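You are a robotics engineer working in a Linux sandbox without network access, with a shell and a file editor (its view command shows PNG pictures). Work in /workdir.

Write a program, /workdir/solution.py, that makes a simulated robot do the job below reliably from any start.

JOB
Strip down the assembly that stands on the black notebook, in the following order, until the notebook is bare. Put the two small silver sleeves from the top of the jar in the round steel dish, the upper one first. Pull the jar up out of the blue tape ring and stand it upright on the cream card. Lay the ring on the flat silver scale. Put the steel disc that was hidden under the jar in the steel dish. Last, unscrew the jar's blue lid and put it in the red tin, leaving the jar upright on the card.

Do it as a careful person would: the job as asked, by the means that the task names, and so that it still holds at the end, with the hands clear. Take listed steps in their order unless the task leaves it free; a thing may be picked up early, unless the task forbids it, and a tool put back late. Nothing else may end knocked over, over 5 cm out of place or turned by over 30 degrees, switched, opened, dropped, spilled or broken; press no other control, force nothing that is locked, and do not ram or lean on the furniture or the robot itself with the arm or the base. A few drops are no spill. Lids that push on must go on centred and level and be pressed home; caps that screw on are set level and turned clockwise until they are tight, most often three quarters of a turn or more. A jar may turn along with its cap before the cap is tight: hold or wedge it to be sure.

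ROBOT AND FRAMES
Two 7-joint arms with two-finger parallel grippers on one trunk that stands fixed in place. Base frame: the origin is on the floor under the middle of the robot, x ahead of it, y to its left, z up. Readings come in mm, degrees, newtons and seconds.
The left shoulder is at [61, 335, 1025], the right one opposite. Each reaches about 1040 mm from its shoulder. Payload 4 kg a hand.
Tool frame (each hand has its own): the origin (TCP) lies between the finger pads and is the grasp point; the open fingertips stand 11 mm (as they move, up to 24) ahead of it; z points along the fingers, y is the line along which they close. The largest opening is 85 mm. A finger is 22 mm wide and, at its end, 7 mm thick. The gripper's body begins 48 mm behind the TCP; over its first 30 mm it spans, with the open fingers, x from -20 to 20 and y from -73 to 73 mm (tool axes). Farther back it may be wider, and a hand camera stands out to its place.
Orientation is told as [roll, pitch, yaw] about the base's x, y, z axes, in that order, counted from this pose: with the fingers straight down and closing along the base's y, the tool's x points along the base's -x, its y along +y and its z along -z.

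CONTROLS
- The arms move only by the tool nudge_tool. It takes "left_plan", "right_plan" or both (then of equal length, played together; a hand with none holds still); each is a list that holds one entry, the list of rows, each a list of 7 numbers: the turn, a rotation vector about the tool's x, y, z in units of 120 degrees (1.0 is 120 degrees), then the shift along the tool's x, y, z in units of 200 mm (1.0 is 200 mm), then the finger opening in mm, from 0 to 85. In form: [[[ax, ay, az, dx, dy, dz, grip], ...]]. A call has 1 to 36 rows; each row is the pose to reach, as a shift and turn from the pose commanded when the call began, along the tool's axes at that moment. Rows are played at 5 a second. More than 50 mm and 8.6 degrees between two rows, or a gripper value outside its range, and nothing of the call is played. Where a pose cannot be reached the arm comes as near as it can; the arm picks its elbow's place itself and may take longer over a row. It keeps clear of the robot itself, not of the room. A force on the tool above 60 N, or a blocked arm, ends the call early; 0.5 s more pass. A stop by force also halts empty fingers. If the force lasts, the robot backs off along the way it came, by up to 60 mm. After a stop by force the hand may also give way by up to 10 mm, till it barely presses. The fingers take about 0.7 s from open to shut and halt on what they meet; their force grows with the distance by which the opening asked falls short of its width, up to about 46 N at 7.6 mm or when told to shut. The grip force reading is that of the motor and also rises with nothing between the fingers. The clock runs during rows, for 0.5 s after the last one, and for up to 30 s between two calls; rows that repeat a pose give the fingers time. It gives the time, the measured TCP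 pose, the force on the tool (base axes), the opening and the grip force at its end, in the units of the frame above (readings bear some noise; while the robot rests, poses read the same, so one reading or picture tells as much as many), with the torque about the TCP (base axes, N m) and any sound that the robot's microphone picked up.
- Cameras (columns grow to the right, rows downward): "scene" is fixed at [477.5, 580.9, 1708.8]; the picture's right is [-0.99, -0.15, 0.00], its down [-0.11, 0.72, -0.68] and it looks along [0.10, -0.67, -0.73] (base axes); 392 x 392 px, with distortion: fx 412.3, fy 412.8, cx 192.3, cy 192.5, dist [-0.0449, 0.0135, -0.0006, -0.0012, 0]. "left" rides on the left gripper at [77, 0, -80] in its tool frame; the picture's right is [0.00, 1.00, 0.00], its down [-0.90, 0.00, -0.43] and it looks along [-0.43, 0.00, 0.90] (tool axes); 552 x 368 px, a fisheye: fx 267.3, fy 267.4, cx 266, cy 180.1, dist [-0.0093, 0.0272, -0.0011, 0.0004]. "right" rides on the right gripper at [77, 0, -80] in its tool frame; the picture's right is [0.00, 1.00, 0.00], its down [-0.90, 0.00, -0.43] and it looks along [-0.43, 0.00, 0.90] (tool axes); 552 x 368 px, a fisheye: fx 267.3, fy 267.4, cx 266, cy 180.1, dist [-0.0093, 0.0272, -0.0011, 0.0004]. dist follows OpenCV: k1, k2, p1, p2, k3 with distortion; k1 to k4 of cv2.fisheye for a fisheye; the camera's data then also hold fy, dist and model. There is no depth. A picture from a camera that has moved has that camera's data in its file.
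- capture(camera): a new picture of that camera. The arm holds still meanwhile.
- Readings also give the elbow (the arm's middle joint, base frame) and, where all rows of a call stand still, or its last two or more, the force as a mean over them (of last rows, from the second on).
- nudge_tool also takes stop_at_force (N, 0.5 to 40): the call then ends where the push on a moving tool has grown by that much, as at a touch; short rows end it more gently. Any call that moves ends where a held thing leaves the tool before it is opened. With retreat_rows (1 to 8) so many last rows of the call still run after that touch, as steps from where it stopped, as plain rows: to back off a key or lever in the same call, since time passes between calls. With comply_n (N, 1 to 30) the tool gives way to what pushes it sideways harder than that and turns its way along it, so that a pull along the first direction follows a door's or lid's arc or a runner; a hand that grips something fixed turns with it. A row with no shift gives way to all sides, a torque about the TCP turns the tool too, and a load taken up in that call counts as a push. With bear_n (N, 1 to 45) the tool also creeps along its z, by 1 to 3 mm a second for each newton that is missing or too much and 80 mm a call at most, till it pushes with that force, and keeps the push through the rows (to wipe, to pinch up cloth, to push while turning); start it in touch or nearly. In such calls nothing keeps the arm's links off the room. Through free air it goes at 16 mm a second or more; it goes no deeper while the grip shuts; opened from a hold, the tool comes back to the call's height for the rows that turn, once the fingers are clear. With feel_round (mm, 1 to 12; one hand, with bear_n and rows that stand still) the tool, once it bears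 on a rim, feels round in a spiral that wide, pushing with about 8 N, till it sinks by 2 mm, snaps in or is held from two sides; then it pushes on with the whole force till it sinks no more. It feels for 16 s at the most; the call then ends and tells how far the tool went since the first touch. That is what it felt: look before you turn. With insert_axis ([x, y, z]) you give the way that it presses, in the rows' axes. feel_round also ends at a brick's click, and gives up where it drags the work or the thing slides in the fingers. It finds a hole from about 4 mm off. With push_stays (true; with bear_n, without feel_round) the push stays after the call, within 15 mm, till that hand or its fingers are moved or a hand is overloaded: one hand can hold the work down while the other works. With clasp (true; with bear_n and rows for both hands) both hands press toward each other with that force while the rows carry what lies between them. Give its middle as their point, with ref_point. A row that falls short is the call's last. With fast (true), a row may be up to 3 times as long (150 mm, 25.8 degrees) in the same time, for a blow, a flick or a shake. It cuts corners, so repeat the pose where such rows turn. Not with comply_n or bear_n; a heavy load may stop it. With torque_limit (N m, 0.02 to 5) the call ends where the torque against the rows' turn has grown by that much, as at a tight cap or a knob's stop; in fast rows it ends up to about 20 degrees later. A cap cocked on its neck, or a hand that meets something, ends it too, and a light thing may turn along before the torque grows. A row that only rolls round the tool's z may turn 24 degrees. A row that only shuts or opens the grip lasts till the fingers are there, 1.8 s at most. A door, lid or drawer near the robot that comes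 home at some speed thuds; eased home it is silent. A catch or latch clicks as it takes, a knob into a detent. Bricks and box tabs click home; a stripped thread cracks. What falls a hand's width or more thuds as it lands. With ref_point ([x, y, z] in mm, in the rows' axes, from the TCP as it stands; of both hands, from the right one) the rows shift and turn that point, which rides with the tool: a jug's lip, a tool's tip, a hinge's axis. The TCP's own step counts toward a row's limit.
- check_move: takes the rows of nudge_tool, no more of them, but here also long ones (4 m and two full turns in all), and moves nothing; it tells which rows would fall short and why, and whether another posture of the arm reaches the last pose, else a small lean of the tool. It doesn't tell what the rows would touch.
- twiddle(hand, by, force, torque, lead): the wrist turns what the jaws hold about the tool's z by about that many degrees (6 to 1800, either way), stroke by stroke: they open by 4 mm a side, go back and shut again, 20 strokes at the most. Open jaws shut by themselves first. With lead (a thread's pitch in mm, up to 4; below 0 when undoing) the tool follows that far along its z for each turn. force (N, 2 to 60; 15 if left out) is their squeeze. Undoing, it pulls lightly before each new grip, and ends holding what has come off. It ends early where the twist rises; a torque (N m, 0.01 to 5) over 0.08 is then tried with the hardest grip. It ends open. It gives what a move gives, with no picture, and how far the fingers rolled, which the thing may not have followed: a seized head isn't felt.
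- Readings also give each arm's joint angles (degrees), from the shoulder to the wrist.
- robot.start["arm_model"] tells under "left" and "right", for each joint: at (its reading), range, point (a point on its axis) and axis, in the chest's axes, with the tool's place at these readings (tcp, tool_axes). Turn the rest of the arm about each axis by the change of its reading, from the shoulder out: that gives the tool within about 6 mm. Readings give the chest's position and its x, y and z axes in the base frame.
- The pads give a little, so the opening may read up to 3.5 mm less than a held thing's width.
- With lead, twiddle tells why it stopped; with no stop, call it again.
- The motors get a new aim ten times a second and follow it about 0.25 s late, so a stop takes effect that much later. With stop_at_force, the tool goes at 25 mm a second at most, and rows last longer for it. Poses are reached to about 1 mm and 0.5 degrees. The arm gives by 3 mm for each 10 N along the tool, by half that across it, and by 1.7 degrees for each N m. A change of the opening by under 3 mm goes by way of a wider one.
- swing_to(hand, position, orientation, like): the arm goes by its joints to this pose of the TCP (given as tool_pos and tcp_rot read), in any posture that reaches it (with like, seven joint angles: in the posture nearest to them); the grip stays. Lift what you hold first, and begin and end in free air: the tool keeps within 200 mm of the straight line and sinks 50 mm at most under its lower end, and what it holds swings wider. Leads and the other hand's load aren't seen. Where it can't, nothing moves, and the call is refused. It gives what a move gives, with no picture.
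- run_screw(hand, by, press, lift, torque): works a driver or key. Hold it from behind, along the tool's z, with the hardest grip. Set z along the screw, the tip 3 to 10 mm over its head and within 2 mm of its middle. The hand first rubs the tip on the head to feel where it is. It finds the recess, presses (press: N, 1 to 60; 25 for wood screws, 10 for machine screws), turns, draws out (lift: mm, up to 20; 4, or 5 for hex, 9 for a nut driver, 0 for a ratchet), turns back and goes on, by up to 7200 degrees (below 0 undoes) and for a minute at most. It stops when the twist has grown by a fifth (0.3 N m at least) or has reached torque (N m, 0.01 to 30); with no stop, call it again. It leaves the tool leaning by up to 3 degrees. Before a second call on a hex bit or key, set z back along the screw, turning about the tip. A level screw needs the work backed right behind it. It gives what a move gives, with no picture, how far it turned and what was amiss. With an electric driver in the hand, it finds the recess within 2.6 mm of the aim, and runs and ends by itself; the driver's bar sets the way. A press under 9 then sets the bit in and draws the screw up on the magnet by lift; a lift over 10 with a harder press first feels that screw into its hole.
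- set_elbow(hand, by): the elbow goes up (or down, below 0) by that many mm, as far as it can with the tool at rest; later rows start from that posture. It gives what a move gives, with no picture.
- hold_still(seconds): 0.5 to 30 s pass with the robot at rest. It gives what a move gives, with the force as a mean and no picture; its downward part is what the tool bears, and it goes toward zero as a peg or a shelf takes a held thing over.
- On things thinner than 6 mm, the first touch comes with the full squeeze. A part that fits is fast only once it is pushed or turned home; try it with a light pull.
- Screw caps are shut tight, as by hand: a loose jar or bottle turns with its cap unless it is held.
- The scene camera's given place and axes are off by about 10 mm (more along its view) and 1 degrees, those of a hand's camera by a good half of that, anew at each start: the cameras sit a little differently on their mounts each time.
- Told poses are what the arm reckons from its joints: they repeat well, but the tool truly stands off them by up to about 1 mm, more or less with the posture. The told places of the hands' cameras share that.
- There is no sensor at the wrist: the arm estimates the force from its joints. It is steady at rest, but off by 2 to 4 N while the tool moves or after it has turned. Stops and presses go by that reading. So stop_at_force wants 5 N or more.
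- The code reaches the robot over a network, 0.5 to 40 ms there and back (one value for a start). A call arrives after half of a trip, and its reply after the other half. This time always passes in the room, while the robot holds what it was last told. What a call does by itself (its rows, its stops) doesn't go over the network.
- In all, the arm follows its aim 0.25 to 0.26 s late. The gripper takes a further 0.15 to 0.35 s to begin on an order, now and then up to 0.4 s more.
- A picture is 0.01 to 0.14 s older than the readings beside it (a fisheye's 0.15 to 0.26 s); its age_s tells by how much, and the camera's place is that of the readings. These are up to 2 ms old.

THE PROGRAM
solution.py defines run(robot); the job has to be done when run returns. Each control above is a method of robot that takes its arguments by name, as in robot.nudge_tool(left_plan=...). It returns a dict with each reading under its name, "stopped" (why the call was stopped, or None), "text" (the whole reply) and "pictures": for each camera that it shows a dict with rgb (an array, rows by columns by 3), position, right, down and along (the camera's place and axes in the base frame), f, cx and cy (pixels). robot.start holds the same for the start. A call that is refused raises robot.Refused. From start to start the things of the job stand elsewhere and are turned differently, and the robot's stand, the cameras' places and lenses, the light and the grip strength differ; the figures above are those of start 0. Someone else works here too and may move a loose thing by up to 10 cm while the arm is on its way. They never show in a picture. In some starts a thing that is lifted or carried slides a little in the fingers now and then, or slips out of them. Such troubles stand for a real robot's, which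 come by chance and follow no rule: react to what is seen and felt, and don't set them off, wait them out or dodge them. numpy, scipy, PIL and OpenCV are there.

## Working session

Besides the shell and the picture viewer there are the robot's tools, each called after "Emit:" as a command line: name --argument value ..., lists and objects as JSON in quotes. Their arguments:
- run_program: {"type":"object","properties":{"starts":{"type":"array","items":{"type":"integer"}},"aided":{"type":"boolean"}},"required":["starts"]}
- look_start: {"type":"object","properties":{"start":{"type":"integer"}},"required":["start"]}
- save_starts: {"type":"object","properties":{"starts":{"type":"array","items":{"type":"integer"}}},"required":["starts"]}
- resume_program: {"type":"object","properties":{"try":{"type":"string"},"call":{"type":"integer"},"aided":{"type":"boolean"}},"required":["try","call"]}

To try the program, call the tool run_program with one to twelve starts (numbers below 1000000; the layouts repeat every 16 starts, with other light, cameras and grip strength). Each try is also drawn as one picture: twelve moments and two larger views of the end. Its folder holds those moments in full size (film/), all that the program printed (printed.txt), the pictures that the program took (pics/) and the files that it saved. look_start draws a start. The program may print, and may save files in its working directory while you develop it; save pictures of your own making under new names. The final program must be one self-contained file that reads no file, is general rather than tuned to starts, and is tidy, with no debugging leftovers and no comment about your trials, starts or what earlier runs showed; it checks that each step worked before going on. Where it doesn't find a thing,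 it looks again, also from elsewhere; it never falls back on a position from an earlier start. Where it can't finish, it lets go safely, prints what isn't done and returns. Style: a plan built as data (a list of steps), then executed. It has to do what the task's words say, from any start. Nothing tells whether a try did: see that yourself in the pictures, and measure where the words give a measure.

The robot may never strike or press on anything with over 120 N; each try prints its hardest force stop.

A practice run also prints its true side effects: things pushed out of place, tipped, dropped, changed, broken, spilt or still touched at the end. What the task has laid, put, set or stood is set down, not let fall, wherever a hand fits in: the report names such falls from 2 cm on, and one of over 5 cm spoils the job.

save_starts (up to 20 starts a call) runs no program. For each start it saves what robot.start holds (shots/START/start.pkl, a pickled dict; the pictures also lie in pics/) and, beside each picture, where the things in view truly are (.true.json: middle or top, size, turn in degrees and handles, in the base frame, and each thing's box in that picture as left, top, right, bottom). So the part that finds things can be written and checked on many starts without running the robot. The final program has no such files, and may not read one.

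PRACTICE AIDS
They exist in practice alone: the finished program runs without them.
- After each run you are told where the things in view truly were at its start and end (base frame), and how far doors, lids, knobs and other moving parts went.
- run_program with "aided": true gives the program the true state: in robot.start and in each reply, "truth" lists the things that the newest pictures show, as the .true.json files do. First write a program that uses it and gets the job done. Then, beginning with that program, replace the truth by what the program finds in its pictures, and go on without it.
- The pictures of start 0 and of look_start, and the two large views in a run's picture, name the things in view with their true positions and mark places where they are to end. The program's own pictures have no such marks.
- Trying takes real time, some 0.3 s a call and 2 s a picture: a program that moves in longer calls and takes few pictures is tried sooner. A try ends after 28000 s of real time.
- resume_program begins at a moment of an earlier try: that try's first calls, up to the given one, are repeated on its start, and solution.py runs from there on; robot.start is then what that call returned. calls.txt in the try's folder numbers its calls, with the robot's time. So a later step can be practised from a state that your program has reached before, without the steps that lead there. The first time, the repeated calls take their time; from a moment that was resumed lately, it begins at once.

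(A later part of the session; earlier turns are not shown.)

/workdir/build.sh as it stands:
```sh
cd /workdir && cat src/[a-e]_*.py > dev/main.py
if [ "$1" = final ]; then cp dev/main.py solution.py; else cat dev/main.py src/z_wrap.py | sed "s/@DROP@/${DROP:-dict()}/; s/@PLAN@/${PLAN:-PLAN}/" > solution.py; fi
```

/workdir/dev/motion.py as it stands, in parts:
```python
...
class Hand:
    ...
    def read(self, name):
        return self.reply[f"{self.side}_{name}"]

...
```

Emit:
run_program --starts '[304,305,306,307,308,309,310,311,312,313,314,315]' --aided true

```text
start 304: the program ran to its end; ended at 409 s after 240 calls; force stops 0; side effects: none; picture: runs/030_start304/film.png
truly, at the start (base frame, mm): aluminium spacer middle [670.0, -6.0, 1046.0], turned -90.0 degrees; steel dish middle [661.0, 210.0, 918.0], turned 131.0 degrees; aluminium spacer middle [670.0, -6.0, 1026.0], turned -90.0 degrees; sample jar middle [670.0, -6.0, 969.0], turned -90.0 degrees; route card middle [526.0, -213.0, 900.0], turned 92.0 degrees; masking tape middle [670.0, -6.0, 925.0], turned -90.0 degrees; parts scale pan top [688.0, -366.0, 918.0], turned -90.0 degrees; steel disc middle [670.0, -6.0, 919.0], turned -90.0 degrees; reject tin middle [668.0, -197.0, 918.0], turned 101.0 degrees; parts scale tare button middle [584.0, -421.0, 919.0], slid to -0.0 (shut 0.0, open 2.0); jar lid middle [670.0, -6.0, 1009.0], turned -90.0 degrees; parts scale middle [670.0, -366.0, 909.0], turned -90.0 degrees; notebook middle [670.0, -6.0, 906.0], turned -90.0 degrees
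truly, at the end (base frame, mm): aluminium spacer middle [635.0, 202.0, 914.0], turned -64.0 degrees; steel dish middle [660.0, 210.0, 918.0], turned 131.0 degrees; aluminium spacer middle [640.0, 226.0, 914.0], turned -48.0 degrees; sample jar middle [525.0, -213.0, 944.0], turned -101.0 degrees; route card middle [526.0, -213.0, 900.0], turned 92.0 degrees; masking tape middle [686.0, -364.0, 930.0], turned -125.0 degrees; parts scale pan top [688.0, -366.0, 918.0], turned -90.0 degrees; steel disc middle [670.0, 208.0, 910.0], turned -71.0 degrees; reject tin middle [667.0, -197.0, 918.0], turned 102.0 degrees; parts scale tare button middle [584.0, -421.0, 919.0], slid to -0.0 (shut 0.0, open 2.0); parts scale middle [670.0, -366.0, 909.0], turned -90.0 degrees; vee block middle [790.0, 494.0, 914.0], turned -90.0 degrees; jar lid middle [666.0, -197.0, 911.0], turned -132.0 degrees; orange switch cable middle [913.0, -554.0, 1069.0]; aluminium tag middle [775.0, 594.0, 901.0], turned -93.0 degrees; sample stand middle [900.0, 494.0, 912.0], turned -90.0 degrees
truly, parts that move: parts scale tare button slides from 0 (shut) to 2 (open) mm: -0 at the start, -0 to -0 on the way, -0 at the end
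The job is done.

start 305: the program ran to its end; ended at 406 s after 237 calls; force stops 0; side effects: none; picture: runs/030_start305/film.png
truly, at the start (base frame, mm): aluminium spacer middle [627.0, 100.0, 1046.0], turned -90.0 degrees; steel dish middle [765.0, 391.0, 918.0], turned -66.0 degrees; aluminium spacer middle [627.0, 100.0, 1026.0], turned -90.0 degrees; sample jar middle [627.0, 100.0, 969.0], turned -90.0 degrees; route card middle [612.0, -61.0, 900.0], turned 180.0 degrees; masking tape middle [627.0, 100.0, 925.0], turned -90.0 degrees; parts scale pan top [645.0, -260.0, 918.0], turned -90.0 degrees; steel disc middle [627.0, 100.0, 919.0], turned -90.0 degrees; reject tin middle [808.0, -138.0, 918.0], turned 7.0 degrees; jar lid middle [627.0, 100.0, 1009.0], turned -90.0 degrees; notebook middle [627.0, 100.0, 906.0], turned -90.0 degrees; parts scale tare button middle [541.0, -315.0, 919.0], slid to -0.0 (shut 0.0, open 2.0); parts scale middle [627.0, -260.0, 909.0], turned -90.0 degrees
truly, at the end (base frame, mm): aluminium spacer middle [748.0, 370.0, 914.0], turned -67.0 degrees; steel dish middle [764.0, 390.0, 918.0], turned -66.0 degrees; aluminium spacer middle [738.0, 392.0, 914.0], turned -14.0 degrees; sample jar middle [612.0, -60.0, 944.0], turned -96.0 degrees; route card middle [612.0, -61.0, 900.0], turned -180.0 degrees; masking tape middle [642.0, -259.0, 930.0], turned -125.0 degrees; parts scale pan top [645.0, -260.0, 918.0], turned -90.0 degrees; steel disc middle [775.0, 394.0, 910.0], turned -45.0 degrees; reject tin middle [807.0, -140.0, 918.0], turned 7.0 degrees; parts scale tare button middle [541.0, -315.0, 919.0], slid to -0.0 (shut 0.0, open 2.0); parts scale middle [627.0, -260.0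, 909.0], turned -90.0 degrees; orange switch cable middle [913.0, -504.0, 1069.0]; vee block middle [747.0, 600.0, 914.0], turned -90.0 degrees; notebook middle [627.0, 100.0, 906.0], turned -90.0 degrees; sample stand middle [857.0, 600.0, 912.0], turned -90.0 degrees; jar lid middle [811.0, -139.0, 911.0], turned -140.0 degrees
truly, parts that move: parts scale tare button slides from 0 (shut) to 2 (open) mm: -0 at the start, -0 to -0 on the way, -0 at the end; start button slides from 0 (shut) to 4 (open) mm: -0 at the start, -0 to -0 on the way, -0 at the end
The job is done.

start 306: the program ran to its end; ended at 419 s after 241 calls; force stops 0; side effects: none; picture: runs/030_start306/film.png
truly, at the start (base frame, mm): aluminium spacer middle [663.0, 150.0, 1046.0], turned -90.0 degrees; steel dish middle [679.0, 536.0, 918.0], turned -26.0 degrees; aluminium spacer middle [663.0, 150.0, 1026.0], turned -90.0 degrees; sample jar middle [663.0, 150.0, 969.0], turned -90.0 degrees; route card middle [603.0, 8.0, 900.0], turned -177.0 degrees; masking tape middle [663.0, 150.0, 925.0], turned -90.0 degrees; parts scale pan top [681.0, -210.0, 918.0], turned -90.0 degrees; steel disc middle [663.0, 150.0, 919.0], turned -90.0 degrees; reject tin middle [839.0, -123.0, 918.0], turned 81.0 degrees; jar lid middle [663.0, 150.0, 1009.0], turned -90.0 degrees; parts scale tare button middle [577.0, -265.0, 919.0], slid to -0.0 (shut 0.0, open 2.0); notebook middle [663.0, 150.0, 906.0], turned -90.0 degrees; parts scale middle [663.0, -210.0, 909.0], turned -90.0 degrees
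truly, at the end (base frame, mm): aluminium spacer middle [659.0, 517.0, 914.0], turned -55.0 degrees; steel dish middle [677.0, 535.0, 918.0], turned -26.0 degrees; aluminium spacer middle [651.0, 540.0, 914.0], turned -26.0 degrees; sample jar middle [602.0, 8.0, 944.0], turned -97.0 degrees; route card middle [603.0, 8.0, 900.0], turned -177.0 degrees; masking tape middle [676.0, -208.0, 930.0], turned -122.0 degrees; parts scale pan top [681.0, -210.0, 918.0], turned -90.0 degrees; steel disc middle [689.0, 539.0, 910.0], turned -56.0 degrees; reject tin middle [838.0, -120.0, 918.0], turned 82.0 degrees; parts scale tare button middle [577.0, -265.0, 919.0], slid to -0.0 (shut 0.0, open 2.0); parts scale middle [663.0, -210.0, 909.0], turned -90.0 degrees; notebook middle [663.0, 150.0, 906.0], turned -90.0 degrees; orange switch cable middle [963.0, -454.0, 1069.0]; vee block middle [783.0, 650.0, 914.0], turned -90.0 degrees; start button middle [845.0, -662.0, 962.0], slid to -0.0 (shut 0.0, open 4.0); jar lid middle [837.0, -121.0, 911.0], turned -90.0 degrees
truly, parts that move: parts scale tare button slides from 0 (shut) to 2 (open) mm: -0 at the start, -0 to -0 on the way, -0 at the end; start button slides from 0 (shut) to 4 (open) mm: -0 at the start, -0 to -0 on the way, -0 at the end; focus button slides from 0 (shut) to 4 (open) mm: -0 at the start, -0 to -0 on the way, -0 at the end
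The job is done.

start 307: the program ran to its end; ended at 402 s after 238 calls; force stops 0; side effects: none; picture: runs/030_start307/film.png
truly, at the start (base frame, mm): aluminium spacer middle [670.0, 11.0, 1046.0], turned -90.0 degrees; steel dish middle [779.0, 303.0, 918.0], turned -29.0 degrees; aluminium spacer middle [670.0, 11.0, 1026.0], turned -90.0 degrees; sample jar middle [670.0, 11.0, 969.0], turned -90.0 degrees; route card middle [643.0, -136.0, 900.0], turned -11.0 degrees; masking tape middle [670.0, 11.0, 925.0], turned -90.0 degrees; parts scale pan top [688.0, -349.0, 918.0], turned -90.0 degrees; steel disc middle [670.0, 11.0, 919.0], turned -90.0 degrees; reject tin middle [788.0, -153.0, 918.0], turned 121.0 degrees; jar lid middle [670.0, 11.0, 1009.0], turned -90.0 degrees; notebook middle [670.0, 11.0, 906.0], turned -90.0 degrees; parts scale tare button middle [584.0, -404.0, 919.0], slid to -0.0 (shut 0.0, open 2.0)
truly, at the end (base frame, mm): aluminium spacer middle [759.0, 324.0, 914.0], turned -60.0 degrees; steel dish middle [776.0, 304.0, 918.0], turned -30.0 degrees; aluminium spacer middle [750.0, 301.0, 914.0], turned -115.0 degrees; sample jar middle [644.0, -137.0, 944.0], turned -99.0 degrees; route card middle [643.0, -136.0, 900.0], turned -11.0 degrees; masking tape middle [685.0, -348.0, 930.0], turned -123.0 degrees; parts scale pan top [688.0, -349.0, 918.0], turned -90.0 degrees; steel disc middle [787.0, 300.0, 910.0], turned -83.0 degrees; reject tin middle [787.0, -153.0, 918.0], turned 122.0 degrees; parts scale tare button middle [584.0, -404.0, 919.0], slid to -0.0 (shut 0.0, open 2.0); parts scale middle [670.0, -349.0, 909.0], turned -90.0 degrees; vee block middle [790.0, 511.0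, 914.0], turned -90.0 degrees; orange switch cable middle [913.0, -554.0, 1069.0]; aluminium tag middle [775.0, 611.0, 901.0], turned -93.0 degrees; jar lid middle [788.0, -153.0, 911.0], turned -135.0 degrees; aluminium tag middle [830.0, 611.0, 901.0], turned -89.0 degrees
truly, parts that move: parts scale tare button slides from 0 (shut) to 2 (open) mm: -0 at the start, -0 to -0 on the way, -0 at the end
The job is done.

start 308: the program ran to its end; ended at 409 s after 237 calls; force stops 0; side effects: none; picture: runs/030_start308/film.png
truly, at the start (base frame, mm): aluminium spacer middle [569.0, 100.0, 1046.0], turned -90.0 degrees; steel dish middle [637.0, 402.0, 918.0], turned 4.0 degrees; aluminium spacer middle [569.0, 100.0, 1026.0], turned -90.0 degrees; sample jar middle [569.0, 100.0, 969.0], turned -90.0 degrees; route card middle [525.0, -60.0, 900.0], turned -16.0 degrees; masking tape middle [569.0, 100.0, 925.0], turned -90.0 degrees; parts scale pan top [587.0, -260.0, 918.0], turned -90.0 degrees; steel disc middle [569.0, 100.0, 919.0], turned -90.0 degrees; reject tin middle [726.0, -90.0, 918.0], turned -97.0 degrees; jar lid middle [569.0, 100.0, 1009.0], turned -90.0 degrees; notebook middle [569.0, 100.0, 906.0], turned -90.0 degrees; parts scale tare button middle [483.0, -315.0, 919.0], slid to -0.0 (shut 0.0, open 2.0); parts scale middle [569.0, -260.0, 909.0], turned -90.0 degrees
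truly, at the end (base frame, mm): aluminium spacer middle [614.0, 388.0, 914.0], turned -63.0 degrees; steel dish middle [636.0, 402.0, 918.0], turned 4.0 degrees; aluminium spacer middle [613.0, 413.0, 914.0], turned -34.0 degrees; sample jar middle [525.0, -61.0, 944.0], turned -96.0 degrees; route card middle [525.0, -60.0, 900.0], turned -16.0 degrees; masking tape middle [582.0, -258.0, 930.0], turned -127.0 degrees; parts scale pan top [587.0, -260.0, 918.0], turned -90.0 degrees; steel disc middle [648.0, 403.0, 910.0], turned -60.0 degrees; reject tin middle [724.0, -90.0, 918.0], turned -97.0 degrees; parts scale tare button middle [483.0, -315.0, 919.0], slid to -0.0 (shut 0.0, open 2.0); parts scale middle [569.0, -260.0, 909.0], turned -90.0 degrees; orange switch cable middle [863.0, -504.0, 1069.0]; vee block middle [689.0, 600.0, 914.0], turned -90.0 degrees; sample stand middle [799.0, 600.0, 912.0], turned -90.0 degrees; notebook middle [569.0, 100.0, 906.0], turned -90.0 degrees; start button middle [745.0, -712.0, 962.0], slid to -0.0 (shut 0.0, open 4.0)
truly, parts that move: parts scale tare button slides from 0 (shut) to 2 (open) mm: -0 at the start, -0 to -0 on the way, -0 at the end; start button slides from 0 (shut) to 4 (open) mm: -0 at the start, -0 to -0 on the way, -0 at the end; laser switch turns from 0 (shut) to 90 (open) degrees: 90 at the start, 90 to 90 on the way, 90 at the end
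The job is done.

start 309: the program ran to its end; ended at 404 s after 236 calls; force stops 0; side effects: none; picture: runs/030_start309/film.png
truly, at the start (base frame, mm): aluminium spacer middle [670.0, 175.0, 1046.0], turned -90.0 degrees; steel dish middle [813.0, 540.0, 918.0], turned 148.0 degrees; aluminium spacer middle [670.0, 175.0, 1026.0], turned -90.0 degrees; sample jar middle [670.0, 175.0, 969.0], turned -90.0 degrees; route card middle [542.0, 4.0, 900.0], turned 108.0 degrees; masking tape middle [670.0, 175.0, 925.0], turned -90.0 degrees; parts scale pan top [688.0, -185.0, 918.0], turned -90.0 degrees; steel disc middle [670.0, 175.0, 919.0], turned -90.0 degrees; reject tin middle [723.0, -5.0, 918.0], turned 5.0 degrees; parts scale tare button middle [584.0, -240.0, 919.0], slid to -0.0 (shut 0.0, open 2.0); jar lid middle [670.0, 175.0, 1009.0], turned -90.0 degrees; parts scale middle [670.0, -185.0, 909.0], turned -90.0 degrees
truly, at the end (base frame, mm): aluminium spacer middle [791.0, 521.0, 914.0], turned -61.0 degrees; steel dish middle [810.0, 539.0, 918.0], turned 148.0 degrees; aluminium spacer middle [785.0, 545.0, 914.0], turned -31.0 degrees; sample jar middle [543.0, 6.0, 944.0], turned -90.0 degrees; route card middle [542.0, 4.0, 900.0], turned 108.0 degrees; masking tape middle [683.0, -184.0, 930.0], turned -122.0 degrees; parts scale pan top [688.0, -185.0, 918.0], turned -90.0 degrees; steel disc middle [820.0, 540.0, 910.0], turned -61.0 degrees; reject tin middle [722.0, -6.0, 918.0], turned 5.0 degrees; parts scale tare button middle [584.0, -240.0, 919.0], slid to -0.0 (shut 0.0, open 2.0); orange switch cable middle [913.0, -454.0, 1069.0]; parts scale middle [670.0, -185.0, 909.0], turned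 -90.0 degrees; notebook middle [670.0, 175.0, 906.0], turned -90.0 degrees; start button middle [795.0, -662.0, 962.0], slid to -0.0 (shut 0.0, open 4.0); vee block middle [790.0, 675.0, 914.0], turned -90.0 degrees; focus button middle [795.0, -720.0, 962.0], slid to -0.0 (shut 0.0, open 4.0)
truly, parts that move: parts scale tare button slides from 0 (shut) to 2 (open) mm: -0 at the start, -0 to -0 on the way, -0 at the end; start button slides from 0 (shut) to 4 (open) mm: -0 at the start, -0 to -0 on the way, -0 at the end; focus button slides from 0 (shut) to 4 (open) mm: -0 at the start, -0 to -0 on the way, -0 at the end; laser switch turns from 0 (shut) to 90 (open) degrees: 90 at the start, 90 to 90 on the way, 90 at the end
The job is done.

start 310: the program ran to its end; ended at 407 s after 236 calls; force stops 0; side effects: none; picture: runs/030_start310/film.png
truly, at the start (base frame, mm): aluminium spacer middle [670.0, -2.0, 1046.0], turned -90.0 degrees; steel dish middle [612.0, 338.0, 918.0], turned -79.0 degrees; aluminium spacer middle [670.0, -2.0, 1026.0], turned -90.0 degrees; sample jar middle [670.0, -2.0, 969.0], turned -90.0 degrees; route card middle [624.0, -187.0, 900.0], turned 167.0 degrees; masking tape middle [670.0, -2.0, 925.0], turned -90.0 degrees; parts scale pan top [688.0, -362.0, 918.0], turned -90.0 degrees; steel disc middle [670.0, -2.0, 919.0], turned -90.0 degrees; reject tin middle [793.0, -150.0, 918.0], turned -72.0 degrees; jar lid middle [670.0, -2.0, 1009.0], turned -90.0 degrees; notebook middle [670.0, -2.0, 906.0], turned -90.0 degrees; parts scale tare button middle [584.0, -417.0, 919.0], slid to -0.0 (shut 0.0, open 2.0)
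truly, at the end (base frame, mm): aluminium spacer middle [589.0, 324.0, 914.0], turned -59.0 degrees; steel dish middle [611.0, 337.0, 918.0], turned -79.0 degrees; aluminium spacer middle [588.0, 349.0, 914.0], turned -34.0 degrees; sample jar middle [626.0, -186.0, 944.0], turned -99.0 degrees; route card middle [625.0, -187.0, 900.0], turned 167.0 degrees; masking tape middle [685.0, -360.0, 930.0], turned -124.0 degrees; parts scale pan top [688.0, -362.0, 918.0], turned -90.0 degrees; steel disc middle [623.0, 338.0, 910.0], turned -58.0 degrees; reject tin middle [792.0, -151.0, 918.0], turned -71.0 degrees; parts scale tare button middle [584.0, -417.0, 919.0], slid to -0.0 (shut 0.0, open 2.0); parts scale middle [670.0, -362.0, 909.0], turned -90.0 degrees; vee block middle [790.0, 498.0, 914.0], turned -90.0 degrees; orange switch cable middle [913.0, -554.0, 1069.0]; aluminium tag middle [775.0, 598.0, 901.0], turned -93.0 degrees; aluminium tag middle [830.0, 598.0, 901.0], turned -89.0 degrees; jar lid middle [793.0, -151.0, 911.0], turned -139.0 degrees
truly, parts that move: parts scale tare button slides from 0 (shut) to 2 (open) mm: -0 at the start, -0 to -0 on the way, -0 at the end
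The job is done.

start 311: the program ran to its end; ended at 412 s after 241 calls; force stops 0; side effects: none; picture: runs/030_start311/film.png
truly, at the start (base frame, mm): aluminium spacer middle [651.0, 150.0, 1046.0], turned -90.0 degrees; steel dish middle [696.0, 390.0, 918.0], turned -137.0 degrees; aluminium spacer middle [651.0, 150.0, 1026.0], turned -90.0 degrees; sample jar middle [651.0, 150.0, 969.0], turned -90.0 degrees; route card middle [612.0, -7.0, 900.0], turned -58.0 degrees; masking tape middle [651.0, 150.0, 925.0], turned -90.0 degrees; parts scale pan top [669.0, -210.0, 918.0], turned -90.0 degrees; steel disc middle [651.0, 150.0, 919.0], turned -90.0 degrees; reject tin middle [823.0, 49.0, 918.0], turned -90.0 degrees; parts scale tare button middle [565.0, -265.0, 919.0], slid to -0.0 (shut 0.0, open 2.0); jar lid middle [651.0, 150.0, 1009.0], turned -90.0 degrees; parts scale middle [651.0, -210.0, 909.0], turned -90.0 degrees
truly, at the end (base frame, mm): aluminium spacer middle [673.0, 375.0, 914.0], turned -68.0 degrees; steel dish middle [694.0, 389.0, 918.0], turned -137.0 degrees; aluminium spacer middle [670.0, 399.0, 914.0], turned -32.0 degrees; sample jar middle [610.0, -8.0, 944.0], turned -100.0 degrees; route card middle [611.0, -7.0, 900.0], turned -58.0 degrees; masking tape middle [665.0, -208.0, 930.0], turned -123.0 degrees; parts scale pan top [669.0, -210.0, 918.0], turned -90.0 degrees; steel disc middle [706.0, 390.0, 910.0], turned -68.0 degrees; reject tin middle [822.0, 49.0, 918.0], turned -90.0 degrees; parts scale tare button middle [565.0, -265.0, 919.0], slid to -0.0 (shut 0.0, open 2.0); parts scale middle [651.0, -210.0, 909.0], turned -90.0 degrees; notebook middle [651.0, 150.0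, 906.0], turned -90.0 degrees; orange switch cable middle [963.0, -454.0, 1069.0]; vee block middle [771.0, 650.0, 914.0], turned -90.0 degrees; start button middle [845.0, -662.0, 962.0], slid to -0.0 (shut 0.0, open 4.0); focus button middle [845.0, -720.0, 962.0], slid to -0.0 (shut 0.0, open 4.0)
truly, parts that move: parts scale tare button slides from 0 (shut) to 2 (open) mm: -0 at the start, -0 to -0 on the way, -0 at the end; start button slides from 0 (shut) to 4 (open) mm: -0 at the start, -0 to -0 on the way, -0 at the end; focus button slides from 0 (shut) to 4 (open) mm: -0 at the start, -0 to -0 on the way, -0 at the end
The job is done.

start 312: the program ran to its end; ended at 430 s after 249 calls; force stops 0; side effects: none; picture: runs/030_start312/film.png
truly, at the start (base frame, mm): aluminium spacer middle [604.0, 100.0, 1046.0], turned -90.0 degrees; steel dish middle [781.0, 427.0, 918.0], turned 28.0 degrees; aluminium spacer middle [604.0, 100.0, 1026.0], turned -90.0 degrees; sample jar middle [604.0, 100.0, 969.0], turned -90.0 degrees; route card middle [564.0, -68.0, 900.0], turned 34.0 degrees; masking tape middle [604.0, 100.0, 925.0], turned -90.0 degrees; parts scale pan top [622.0, -260.0, 918.0], turned -90.0 degrees; steel disc middle [604.0, 100.0, 919.0], turned -90.0 degrees; reject tin middle [731.0, -48.0, 918.0], turned -164.0 degrees; jar lid middle [604.0, 100.0, 1009.0], turned -90.0 degrees; parts scale tare button middle [518.0, -315.0, 919.0], slid to -0.0 (shut 0.0, open 2.0); notebook middle [604.0, 100.0, 906.0], turned -90.0 degrees; parts scale middle [604.0, -260.0, 909.0], turned -90.0 degrees
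truly, at the end (base frame, mm): aluminium spacer middle [760.0, 407.0, 914.0], turned -56.0 degrees; steel dish middle [778.0, 426.0, 918.0], turned 28.0 degrees; aluminium spacer middle [752.0, 431.0, 914.0], turned -21.0 degrees; sample jar middle [563.0, -66.0, 944.0], turned -93.0 degrees; route card middle [564.0, -68.0, 900.0], turned 34.0 degrees; masking tape middle [613.0, -259.0, 930.0], turned -84.0 degrees; parts scale pan top [622.0, -260.0, 918.0], turned -90.0 degrees; steel disc middle [789.0, 429.0, 910.0], turned -49.0 degrees; reject tin middle [735.0, -56.0, 918.0], turned -163.0 degrees; parts scale tare button middle [518.0, -315.0, 919.0], slid to -0.0 (shut 0.0, open 2.0); parts scale middle [604.0, -260.0, 909.0], turned -90.0 degrees; vee block middle [724.0, 600.0, 914.0], turned -90.0 degrees; orange switch cable middle [913.0, -504.0, 1069.0]; notebook middle [604.0, 100.0, 906.0], turned -90.0 degrees; sample stand middle [834.0, 600.0, 912.0], turned -90.0 degrees; aluminium tag middle [709.0, 700.0, 901.0], turned -93.0 degrees
truly, parts that move: parts scale tare button slides from 0 (shut) to 2 (open) mm: -0 at the start, -0 to -0 on the way, -0 at the end; start button slides from 0 (shut) to 4 (open) mm: -0 at the start, -0 to -0 on the way, -0 at the end
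While trying to lay the ring on the scale: the ring slipped out of the fingers
The job is done.

start 313: the program ran to its end; ended at 395 s after 236 calls; force stops 0; side effects: none; picture: runs/030_start313/film.png
truly, at the start (base frame, mm): aluminium spacer middle [709.0, 50.0, 1046.0], turned -90.0 degrees; steel dish middle [588.0, 226.0, 918.0], turned 43.0 degrees; aluminium spacer middle [709.0, 50.0, 1026.0], turned -90.0 degrees; sample jar middle [709.0, 50.0, 969.0], turned -90.0 degrees; route card middle [546.0, -167.0, 900.0], turned -88.0 degrees; masking tape middle [709.0, 50.0, 925.0], turned -90.0 degrees; parts scale pan top [727.0, -310.0, 918.0], turned -90.0 degrees; steel disc middle [709.0, 50.0, 919.0], turned -90.0 degrees; reject tin middle [726.0, -136.0, 918.0], turned 54.0 degrees; jar lid middle [709.0, 50.0, 1009.0], turned -90.0 degrees; notebook middle [709.0, 50.0, 906.0], turned -90.0 degrees
truly, at the end (base frame, mm): aluminium spacer middle [560.0, 220.0, 914.0], turned -85.0 degrees; steel dish middle [585.0, 228.0, 918.0], turned 44.0 degrees; aluminium spacer middle [565.0, 244.0, 914.0], turned -49.0 degrees; sample jar middle [545.0, -167.0, 944.0], turned -102.0 degrees; route card middle [546.0, -167.0, 900.0], turned -88.0 degrees; masking tape middle [725.0, -308.0, 930.0], turned -122.0 degrees; parts scale pan top [727.0, -310.0, 918.0], turned -90.0 degrees; steel disc middle [597.0, 226.0, 910.0], turned -78.0 degrees; reject tin middle [725.0, -136.0, 918.0], turned 53.0 degrees; parts scale tare button middle [623.0, -365.0, 919.0], slid to -0.0 (shut 0.0, open 2.0); parts scale middle [709.0, -310.0, 909.0], turned -90.0 degrees; orange switch cable middle [913.0, -554.0, 1069.0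]; vee block middle [829.0, 550.0, 914.0], turned -90.0 degrees; jar lid middle [725.0, -137.0, 911.0], turned -136.0 degrees; sample stand middle [939.0, 550.0, 912.0], turned -90.0 degrees; notebook middle [709.0, 50.0, 906.0], turned -90.0 degrees
truly, parts that move: parts scale tare button slides from 0 (shut) to 2 (open) mm: -0 at the start, -0 to -0 on the way, -0 at the end
The job is done.

start 314: the program ran to its end; ended at 410 s after 239 calls; force stops 0; side effects: none; picture: runs/030_start314/film.png
truly, at the start (base frame, mm): aluminium spacer middle [608.0, 100.0, 1046.0], turned -90.0 degrees; steel dish middle [625.0, 460.0, 918.0], turned 51.0 degrees; aluminium spacer middle [608.0, 100.0, 1026.0], turned -90.0 degrees; sample jar middle [608.0, 100.0, 969.0], turned -90.0 degrees; route card middle [578.0, -71.0, 900.0], turned 46.0 degrees; masking tape middle [608.0, 100.0, 925.0], turned -90.0 degrees; parts scale pan top [626.0, -260.0, 918.0], turned -90.0 degrees; steel disc middle [608.0, 100.0, 919.0], turned -90.0 degrees; reject tin middle [801.0, -63.0, 918.0], turned 16.0 degrees; jar lid middle [608.0, 100.0, 1009.0], turned -90.0 degrees; parts scale tare button middle [522.0, -315.0, 919.0], slid to -0.0 (shut 0.0, open 2.0); parts scale middle [608.0, -260.0, 909.0], turned -90.0 degrees; notebook middle [608.0, 100.0, 906.0], turned -90.0 degrees
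truly, at the end (base frame, mm): aluminium spacer middle [605.0, 442.0, 914.0], turned -62.0 degrees; steel dish middle [625.0, 459.0, 918.0], turned 51.0 degrees; aluminium spacer middle [600.0, 466.0, 914.0], turned -26.0 degrees; sample jar middle [577.0, -72.0, 944.0], turned -102.0 degrees; route card middle [578.0, -71.0, 900.0], turned 46.0 degrees; masking tape middle [619.0, -260.0, 930.0], turned -127.0 degrees; parts scale pan top [626.0, -260.0, 918.0], turned -90.0 degrees; steel disc middle [636.0, 460.0, 910.0], turned -56.0 degrees; reject tin middle [800.0, -64.0, 918.0], turned 16.0 degrees; parts scale tare button middle [522.0, -315.0, 919.0], slid to -0.0 (shut 0.0, open 2.0); parts scale middle [608.0, -260.0, 909.0], turned -90.0 degrees; vee block middle [728.0, 600.0, 914.0], turned -90.0 degrees; orange switch cable middle [913.0, -504.0, 1069.0]; notebook middle [608.0, 100.0, 906.0], turned -90.0 degrees; sample stand middle [838.0, 600.0, 912.0], turned -90.0 degrees; aluminium tag middle [713.0, 700.0, 901.0], turned -93.0 degrees
truly, parts that move: parts scale tare button slides from 0 (shut) to 2 (open) mm: -0 at the start, -0 to -0 on the way, -0 at the end; start button slides from 0 (shut) to 4 (open) mm: -0 at the start, -0 to -0 on the way, -0 at the end
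The job is done.

start 315: the program ran to its end; ended at 413 s after 240 calls; force stops 0; side effects: none; picture: runs/030_start315/film.png
truly, at the start (base frame, mm): aluminium spacer middle [672.0, 150.0, 1046.0], turned -90.0 degrees; steel dish middle [851.0, 203.0, 918.0], turned -113.0 degrees; aluminium spacer middle [672.0, 150.0, 1026.0], turned -90.0 degrees; sample jar middle [672.0, 150.0, 969.0], turned -90.0 degrees; route card middle [608.0, -16.0, 900.0], turned -165.0 degrees; masking tape middle [672.0, 150.0, 925.0], turned -90.0 degrees; parts scale pan top [690.0, -210.0, 918.0], turned -90.0 degrees; steel disc middle [672.0, 150.0, 919.0], turned -90.0 degrees; reject tin middle [842.0, 42.0, 918.0], turned 12.0 degrees; parts scale tare button middle [586.0, -265.0, 919.0], slid to -0.0 (shut 0.0, open 2.0); parts scale middle [672.0, -210.0, 909.0], turned -90.0 degrees; jar lid middle [672.0, 150.0, 1009.0], turned -90.0 degrees
truly, at the end (base frame, mm): aluminium spacer middle [830.0, 222.0, 914.0], turned -82.0 degrees; steel dish middle [848.0, 204.0, 918.0], turned -114.0 degrees; aluminium spacer middle [822.0, 198.0, 914.0], turned -120.0 degrees; sample jar middle [608.0, -15.0, 944.0], turned -103.0 degrees; route card middle [608.0, -16.0, 900.0], turned -165.0 degrees; masking tape middle [685.0, -209.0, 930.0], turned -122.0 degrees; parts scale pan top [690.0, -210.0, 918.0], turned -90.0 degrees; steel disc middle [859.0, 201.0, 910.0], turned -90.0 degrees; reject tin middle [843.0, 41.0, 918.0], turned 12.0 degrees; parts scale tare button middle [586.0, -265.0, 919.0], slid to -0.0 (shut 0.0, open 2.0); parts scale middle [672.0, -210.0, 909.0], turned -90.0 degrees; notebook middle [672.0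, 150.0, 906.0], turned -90.0 degrees; orange switch cable middle [963.0, -454.0, 1069.0]; vee block middle [792.0, 650.0, 914.0], turned -90.0 degrees; start button middle [845.0, -662.0, 962.0], slid to -0.0 (shut 0.0, open 4.0); focus button middle [845.0, -720.0, 962.0], slid to -0.0 (shut 0.0, open 4.0)
truly, parts that move: parts scale tare button slides from 0 (shut) to 2 (open) mm: -0 at the start, -0 to -0 on the way, -0 at the end; start button slides from 0 (shut) to 4 (open) mm: -0 at the start, -0 to -0 on the way, -0 at the end; focus button slides from 0 (shut) to 4 (open) mm: -0 at the start, -0 to -0 on the way, -0 at the end
The job is done.
```

```bash
cd /workdir && python3 dev/su.py 030 2>&1 | cut -c1-260 | head -80; ls runs/030_start312 runs/030_start312/film
```

```text
== 030_start304 0.13 [6] 0.19 [6, 6] 0.12 [6] 0.14 [6, 6] | lower 0.1 -0.0 0.0 5.0 0.3 | lid q0.95 [-1.1  1.3  0. ]
    17.2 SWING right [600.0, -400.4, 1150.2] [13.4, 13.0, 31.6, 80.3, -16.2, 62.8, 20.5]
== 030_start305 0.22 [6] 0.1 [6, 6] 0.12 [6] 0.07 [6, 6] | lower -0.7 -0.3 0.2 -0.1 0.3 | lid q0.89 [-0.3 -0.4  0. ]
    11.4 SWING left [599.9, 400.2, 1150.1] [14.1, 13.2, 32.0, 80.0, -15.5, 63.1, 19.8]
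== 030_start306 0.11 [6] 0.19 [6, 6] 0.15 [6] 0.11 [6, 6] | lower -0.1 -0.5 0.2 -0.5 -0.3 | lid q0.93 [-0.4 -0.6  0. ]
   big lower#36:[2.4, -2.0, 0.0]
    11.7 SWING left [599.7, 400.2, 1149.9] [13.5, 13.4, 31.9, 79.7, -16.4, 63.7, 19.9]
    moved ring#33:5.3
== 030_start307 0.12 [6] 0.15 [6, 6] 0.14 [6] 0.26 [6, 6] | lower -0.1 -1.0 0.5 2.1 -0.2 | lid q0.92 [1.  0.3 0. ]
   big ring#33:[2.4, 0.4, 0.0]
== 030_start308 0.07 [6] 0.13 [6, 6] 0.18 [6] 0.18 [6, 6] | lower 0.0 -0.5 0.3 0.2 0.2 | lid q0.93 [-1. -0.  0.]
    205.8 SWING left [600.4, 399.7, 1149.6] [13.2, 13.2, 30.8, 80.0, -15.3, 63.0, 19.1]
    moved ring#33:6.2
== 030_start309 0.23 [6] 0.23 [6, 6] 0.11 [6] 0.15 [6, 6] | lower -1.0 -0.4 0.1 -0.1 0.1 | lid q0.95 [ 0.8 -1.2  0. ]
== 030_start310 0.27 [6] 0.17 [6, 6] 0.18 [6] 0.18 [6, 6] | lower -1.4 -0.7 0.5 0.5 -0.4 | lid q0.92 [ 0.5 -0.1  0. ]
== 030_start311 0.12 [6] 0.19 [6, 6] 0.25 [6] 0.19 [6, 6] | lower -0.8 0.1 0.7 0.5 -0.4 | lid q0.96 [-0.4 -1.1  0. ]
   big scale#33:[-3.2, -0.6, 0.0]
    9.0 SWING left [599.4, 400.1, 1150.1] [13.6, 13.3, 31.7, 79.7, -15.7, 63.7, 19.5]
== 030_start312 0.12 [6] 0.14 [6, 6] 0.21 [6] 0.18 [6, 6] | lower -0.0 -0.2 0.8 -3.1 -0.9 | lid q0.95 [-0.7 -1.   0. ]
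   low ring#33:0.58
   big ring#33:[-0.1, 0.2, -18.0]
    248.8 TEXT 148 nudge_tool ['stopped in row 8 (right hand): the held thing left the tool; the commanded pose is now the measured one'] stopped in row 8 (right hand): the held thing left the tool; the commanded pose is now the measu
    250.0 #149 r n18 [ 552.3 -221.4 1007.6] h8 t20 o0 -> [653.0, 27.0, 978.6] F[-1.3, -0.5, -1.5] w0.0 q[36, 42, 10, 62, -7, 57, 2] SHORT stopped in row 8 (right hand): the held thing left the tool; the commanded pose is now the
    250.0 TROUBLE Trouble('the ring slipped out of the fingers')
    255.0 SEEK 32 ring 2.6s [([636, 78, 938], 0.68, False), ([636, 78, 938], 0.68, False), ([639, 56, 938], 0.65, False)] true [([639.0, 67.0, 933.0], 8)]
    moved ring#33:10.9
    moved ring#35:9.3
    421.2 MOVED reject tin [731. -48. 918.] [735. -56. 918.]
    moved tin#43:9.2
== 030_start313 0.16 [6] 0.16 [6, 6] 0.29 [6] 0.16 [6, 6] | lower -0.3 0.2 0.6 0.0 -0.0 | lid q0.95 [-0.3  0.7  0. ]
== 030_start314 0.13 [6] 0.16 [6, 6] 0.11 [6] 0.14 [6, 6] | lower -0.8 0.1 -0.2 15.0 0.4 | lid q0.90 [-1.3  0.9  0. ]
    moved ring#33:6.9
== 030_start315 0.19 [6] 0.16 [6, 6] 0.06 [6] 0.13 [6, 6] | lower -0.3 -0.7 0.3 0.1 0.1 | lid q0.93 [-0.6 -0.1  0. ]
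    moved ring#33:5.1
runs/030_start312:
calls.txt
film
film.png
log.pkl
pics
printed.txt
solution.py
trace.txt

runs/030_start312/film:
00_0s.png
01_24s.png
02_47s.png
03_71s.png
04_99s.png
05_128s.png
06_151s.png
07_192s.png
08_239s.png
09_298s.png
10_352s.png
11_430s.png
```

View /workdir/runs/030_start312/film.png

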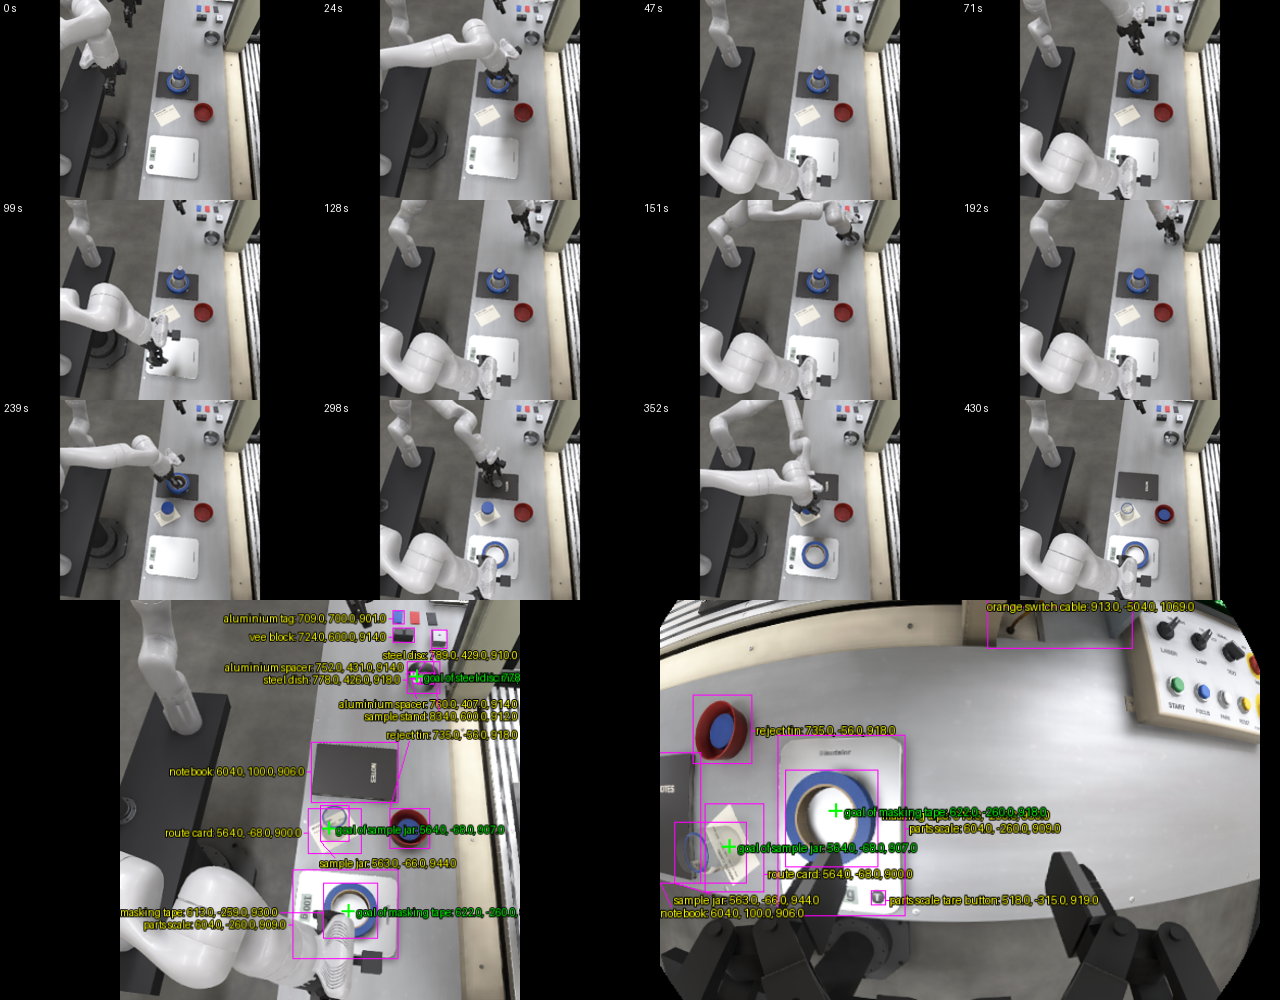

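```bash
cd /workdir && awk '/put the lid in the tin/{p=1} p' runs/030_start312/trace.txt | cut -c1-220 | head -30; echo; awk '/lay the ring/{p=1} /put the disc/{p=0} p' runs/030_start314/trace.txt | cut -c1-200
```

```text
 406.8 STEP put the lid in the tin
 409.0 #235 r n8 [659.  -79.3 981.4] h23 t15 o0 -> [658.9, -79.3, 980.8] F[-0.1, -0.2, 0.1] w53.5 q[25, 39, 5, 65, -4, 62, 3] 
 410.0 SIGHT 42 tin [730.6 -48.7 935. ] q0.96 moved0.6 err[-0.4 -0.7  0. ] 
 412.0 #238 r n5 [730.4 -48.8 976.5] h23 t12 o0 -> [731.0, -49.4, 976.3] F[1.0, -0.5, -0.9] w53.5 q[24, 56, 5, 31, -5, 81, 2] 
 414.5 #239 r n10 [730.4 -48.8 947.4] h23 t12 o0 -> [730.6, -48.4, 947.3] F[-0.9, 0.2, 1.1] w53.5 q[24, 56, 5, 36, -5, 76, 2] 
 416.0 #240 r n2 [730.4 -48.8 947.4] h23 t12 o58 -> [731.1, -49.0, 949.8] F[-0.8, -0.4, 4.8] w57.2 q[24, 56, 5, 36, -4, 76, 2] 
 417.5 #241 r n5 [730.4 -48.8 951.4] h23 t12 o44 -> [730.7, -48.5, 952.0] F[-1.1, 0.3, 3.2] w44.5 q[24, 56, 5, 36, -5, 77, 2] 
 418.6 #242 r n3 [730.4 -48.8 976.4] h23 t12 o44 -> [730.5, -49.1, 975.1] F[-0.3, 2.4, 1.0] w44.5 q[24, 56, 5, 31, -4, 81, 2] 
 420.2 #243 r n4 [699.  -62.2 978.5] h23 t25 o85 -> [698.5, -61.6, 978.4] F[0.8, 0.1, 0.6] w85.2 q[25, 38, 4, 69, -4, 48, 3] 
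 421.2 MOVED reject tin [731. -48. 918.] [735. -56. 918.]
 421.2 SIGHT 43 tin [734.8 -56.9 935. ] q0.97 moved9.2 err[-0.2 -0.9  0. ] 
 421.2 SIGHT 43 lid [737.3 -57.  919. ] q0.95 moved2.4 err[-0.7 -1.   0. ] 
 421.2 STEP leave the jar upright on the card
 424.5 #246 r n9 [ 533.   -85.6 1047.5] h28 t25 o85 -> [532.6, -86.1, 1046.9] F[0.5, 0.0, -0.5] w85.2 q[28, 14, 2, 95, -1, 45, 2] 
 425.5 SIGHT 44 card [563.8 -68.5 900.3] q0.94 moved0.3 err[-0.2 -0.5  0.3] 
 425.5 SIGHT 44 jar [562.6 -66.6 988. ] q0.95 moved3.1 err[-0.4 -0.6  0. ] 
 425.5 STEP draw the hands back
 430.4 #249 r n14 [ 600. -400. 1150.] h0 t27 o85 -> [600.1, -399.9, 1150.1] F[0.2, -0.5, 0.9] w85.2 q[1, 13, 15, 79, -10, 63, 16] 

 236.0 STEP lay the ring on the scale
 240.0 #141 r n8 [581.1  77.8 997.5] h39 t25 o85 -> [580.8, 78.3, 997.0] F[-0.5, 1.1, -0.9] w85.2 q[41, 33, 5, 75, -5, 47, 4] 
 241.0 SIGHT 31 ring [606.1 100.4 938. ] q0.89 moved2.3 err[-1.9  0.4  0. ] 
 243.8 #144 r n5 [570.  132.4 974.6] h39 t20 o30 -> [570.0, 132.8, 974.0] F[0.2, 0.6, -1.2] w29.5 q[46, 41, 8, 63, -5, 56, -1] 
 245.8 #145 r n7 [570.  132.4 942.6] h39 t20 o30 -> [570.0, 132.2, 941.6] F[-1.8, 0.4, 0.3] w29.5 q[46, 43, 7, 66, -5, 51, -1] 
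 247.2 #146 r n2 [570.  132.4 942.6] h39 t20 o0 -> [569.8, 132.4, 943.4] F[-1.0, 0.4, 1.9] w18.0 q[46, 42, 7, 66, -5, 51, -1] 
 248.4 #147 r n3 [570.  132.4 958.6] h39 t20 o0 -> [570.4, 132.1, 958.6] F[-1.1, -0.6, -1.1] w18.0 q[46, 42, 7, 65, -5, 54, -1] 
 252.7 #148 r n18 [ 555.3 -220.6 1007.6] h8 t20 o0 -> [554.3, -220.8, 1006.8] F[1.0, -1.4, -1.3] w16.8 q[26, 16, 17, 99, -5, 46, -1] 
 253.7 SIGHT 32 scale [ 606.8 -259.7  918. ] q0.66 moved0.6 err[-1.2  0.3  0. ] 
 256.1 #151 r n5 [ 610.4 -213.6  961.6] h8 t20 o0 -> [610.8, -213.6, 962.3] F[-1.9, -0.5, 3.7] w16.0 q[23, 26, 15, 94, -7, 41, 1] 
 258.5 #153 r n1 [ 610.4 -213.6  955.6] h8 t20 o0 -> [610.3, -213.6, 962.6] F[1.4, 0.0, -0.6] w16.0 q[23, 26, 15, 94, -8, 41, 2] touch stopped in row 1 (right hand): the force on the tool changed by a
 260.9 #155 r n23 [ 610.4 -213.6  927.6] h8 t20 o0 -> [610.1, -214.1, 963.2] F[-0.8, 0.9, 0.7] w16.0 q[22, 26, 14, 93, -8, 42, 2] touch stopped in row 3 (right hand): the force on the tool changed by 
 263.6 #157 r n24 [ 610.4 -213.6  927.6] h8 t20 o0 -> [609.4, -213.7, 962.8] F[-0.1, 1.0, -0.5] w16.0 q[23, 26, 14, 94, -8, 42, 2] touch stopped in row 5 (right hand): the force on the tool changed by
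 263.6 LOWER 15.0
 265.0 #158 r n2 [ 610.3 -213.4  962.6] h8 t20 o30 -> [608.9, -213.6, 962.2] F[-1.5, 0.0, -1.5] w30.0 q[22, 26, 14, 94, -8, 42, 3] 
 266.0 #159 r n2 [ 610.3 -213.4  971.7] h8 t20 o30 -> [609.9, -213.6, 971.1] F[-0.9, -2.5, -1.5] w30.0 q[22, 25, 14, 93, -8, 43, 2] 
 267.1 #160 r n3 [ 610.3 -213.4  996.7] h8 t20 o30 -> [609.9, -213.9, 996.8] F[-0.5, 2.0, -0.8] w30.0 q[23, 24, 15, 90, -7, 48, 1] 
 268.9 #161 r n6 [ 591.5 -264.  1092.1] h8 t25 o85 -> [591.6, -264.6, 1092.5] F[-0.7, 0.4, -1.0] w85.2 q[19, 13, 16, 88, -6, 54, 6] 
 269.9 SIGHT 33 scale [ 607.1 -259.6  918. ] q0.78 moved0.3 err[-0.9  0.4  0. ] 
 269.9 SIGHT 33 ring [ 618.2 -259.   943. ] q0.91 moved6.9 err[-0.8  1.   0. ] 
```

```bash
cd /workdir && sh build.sh final && python3 - <<'E'
import ast, re, collections
s=open('solution.py').read(); t=ast.parse(s)
words=collections.Counter(re.findall(r'[A-Za-z_]\w*', s))
names=set()
for n in ast.walk(t):
    if isinstance(n,(ast.FunctionDef,ast.ClassDef)): names.add(n.name)
    elif isinstance(n,ast.Name) and isinstance(n.ctx,ast.Store): names.add(n.id)
    elif isinstance(n,ast.Attribute) and isinstance(n.ctx,ast.Store): names.add(n.attr)
    elif isinstance(n,ast.alias): names.add((n.asname or n.name))
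print('once only:',[n for n in names if words[n]<2])
for f in ast.walk(t):
    if isinstance(f,ast.FunctionDef):
        st={n.id for n in ast.walk(f) if isinstance(n,ast.Name) and isinstance(n.ctx,ast.Store)}|{a.arg for a in f.args.args}
        ld={n.id for n in ast.walk(f) if isinstance(n,ast.Name) and isinstance(n.ctx,ast.Load)}
        u=st-ld-{'_','self'}
        if u: print(f.name,u)
print(len(s.splitlines()),'lines', max(map(len,s.splitlines())))
E
grep -nE "open\(|pickle|truth|trace|TODO|debug|start [0-9]|trial" solution.py; grep -n "print(" solution.py; cp solution.py dev/main_030.py
```

```text
once only: ['__add__']
red {'middle', 'around'}
black {'middle'}
cream {'middle', 'around'}
silver {'middle', 'around'}
steel {'middle', 'around'}
steel_on_bench {'middle'}
bored {'around'}
extent {'slant'}
posed {'slant'}
1444 lines 120
1394:                    print(f"Could not clear the {hand.side} hand: {trouble}")
1407:                print(f"While trying to {step.aim}: {trouble}")
1442:            print("Not done: " + "; ".join(step.aim for step in PLAN[done:-1] or PLAN[-1:]))
1444:    print("The job is done.")
```

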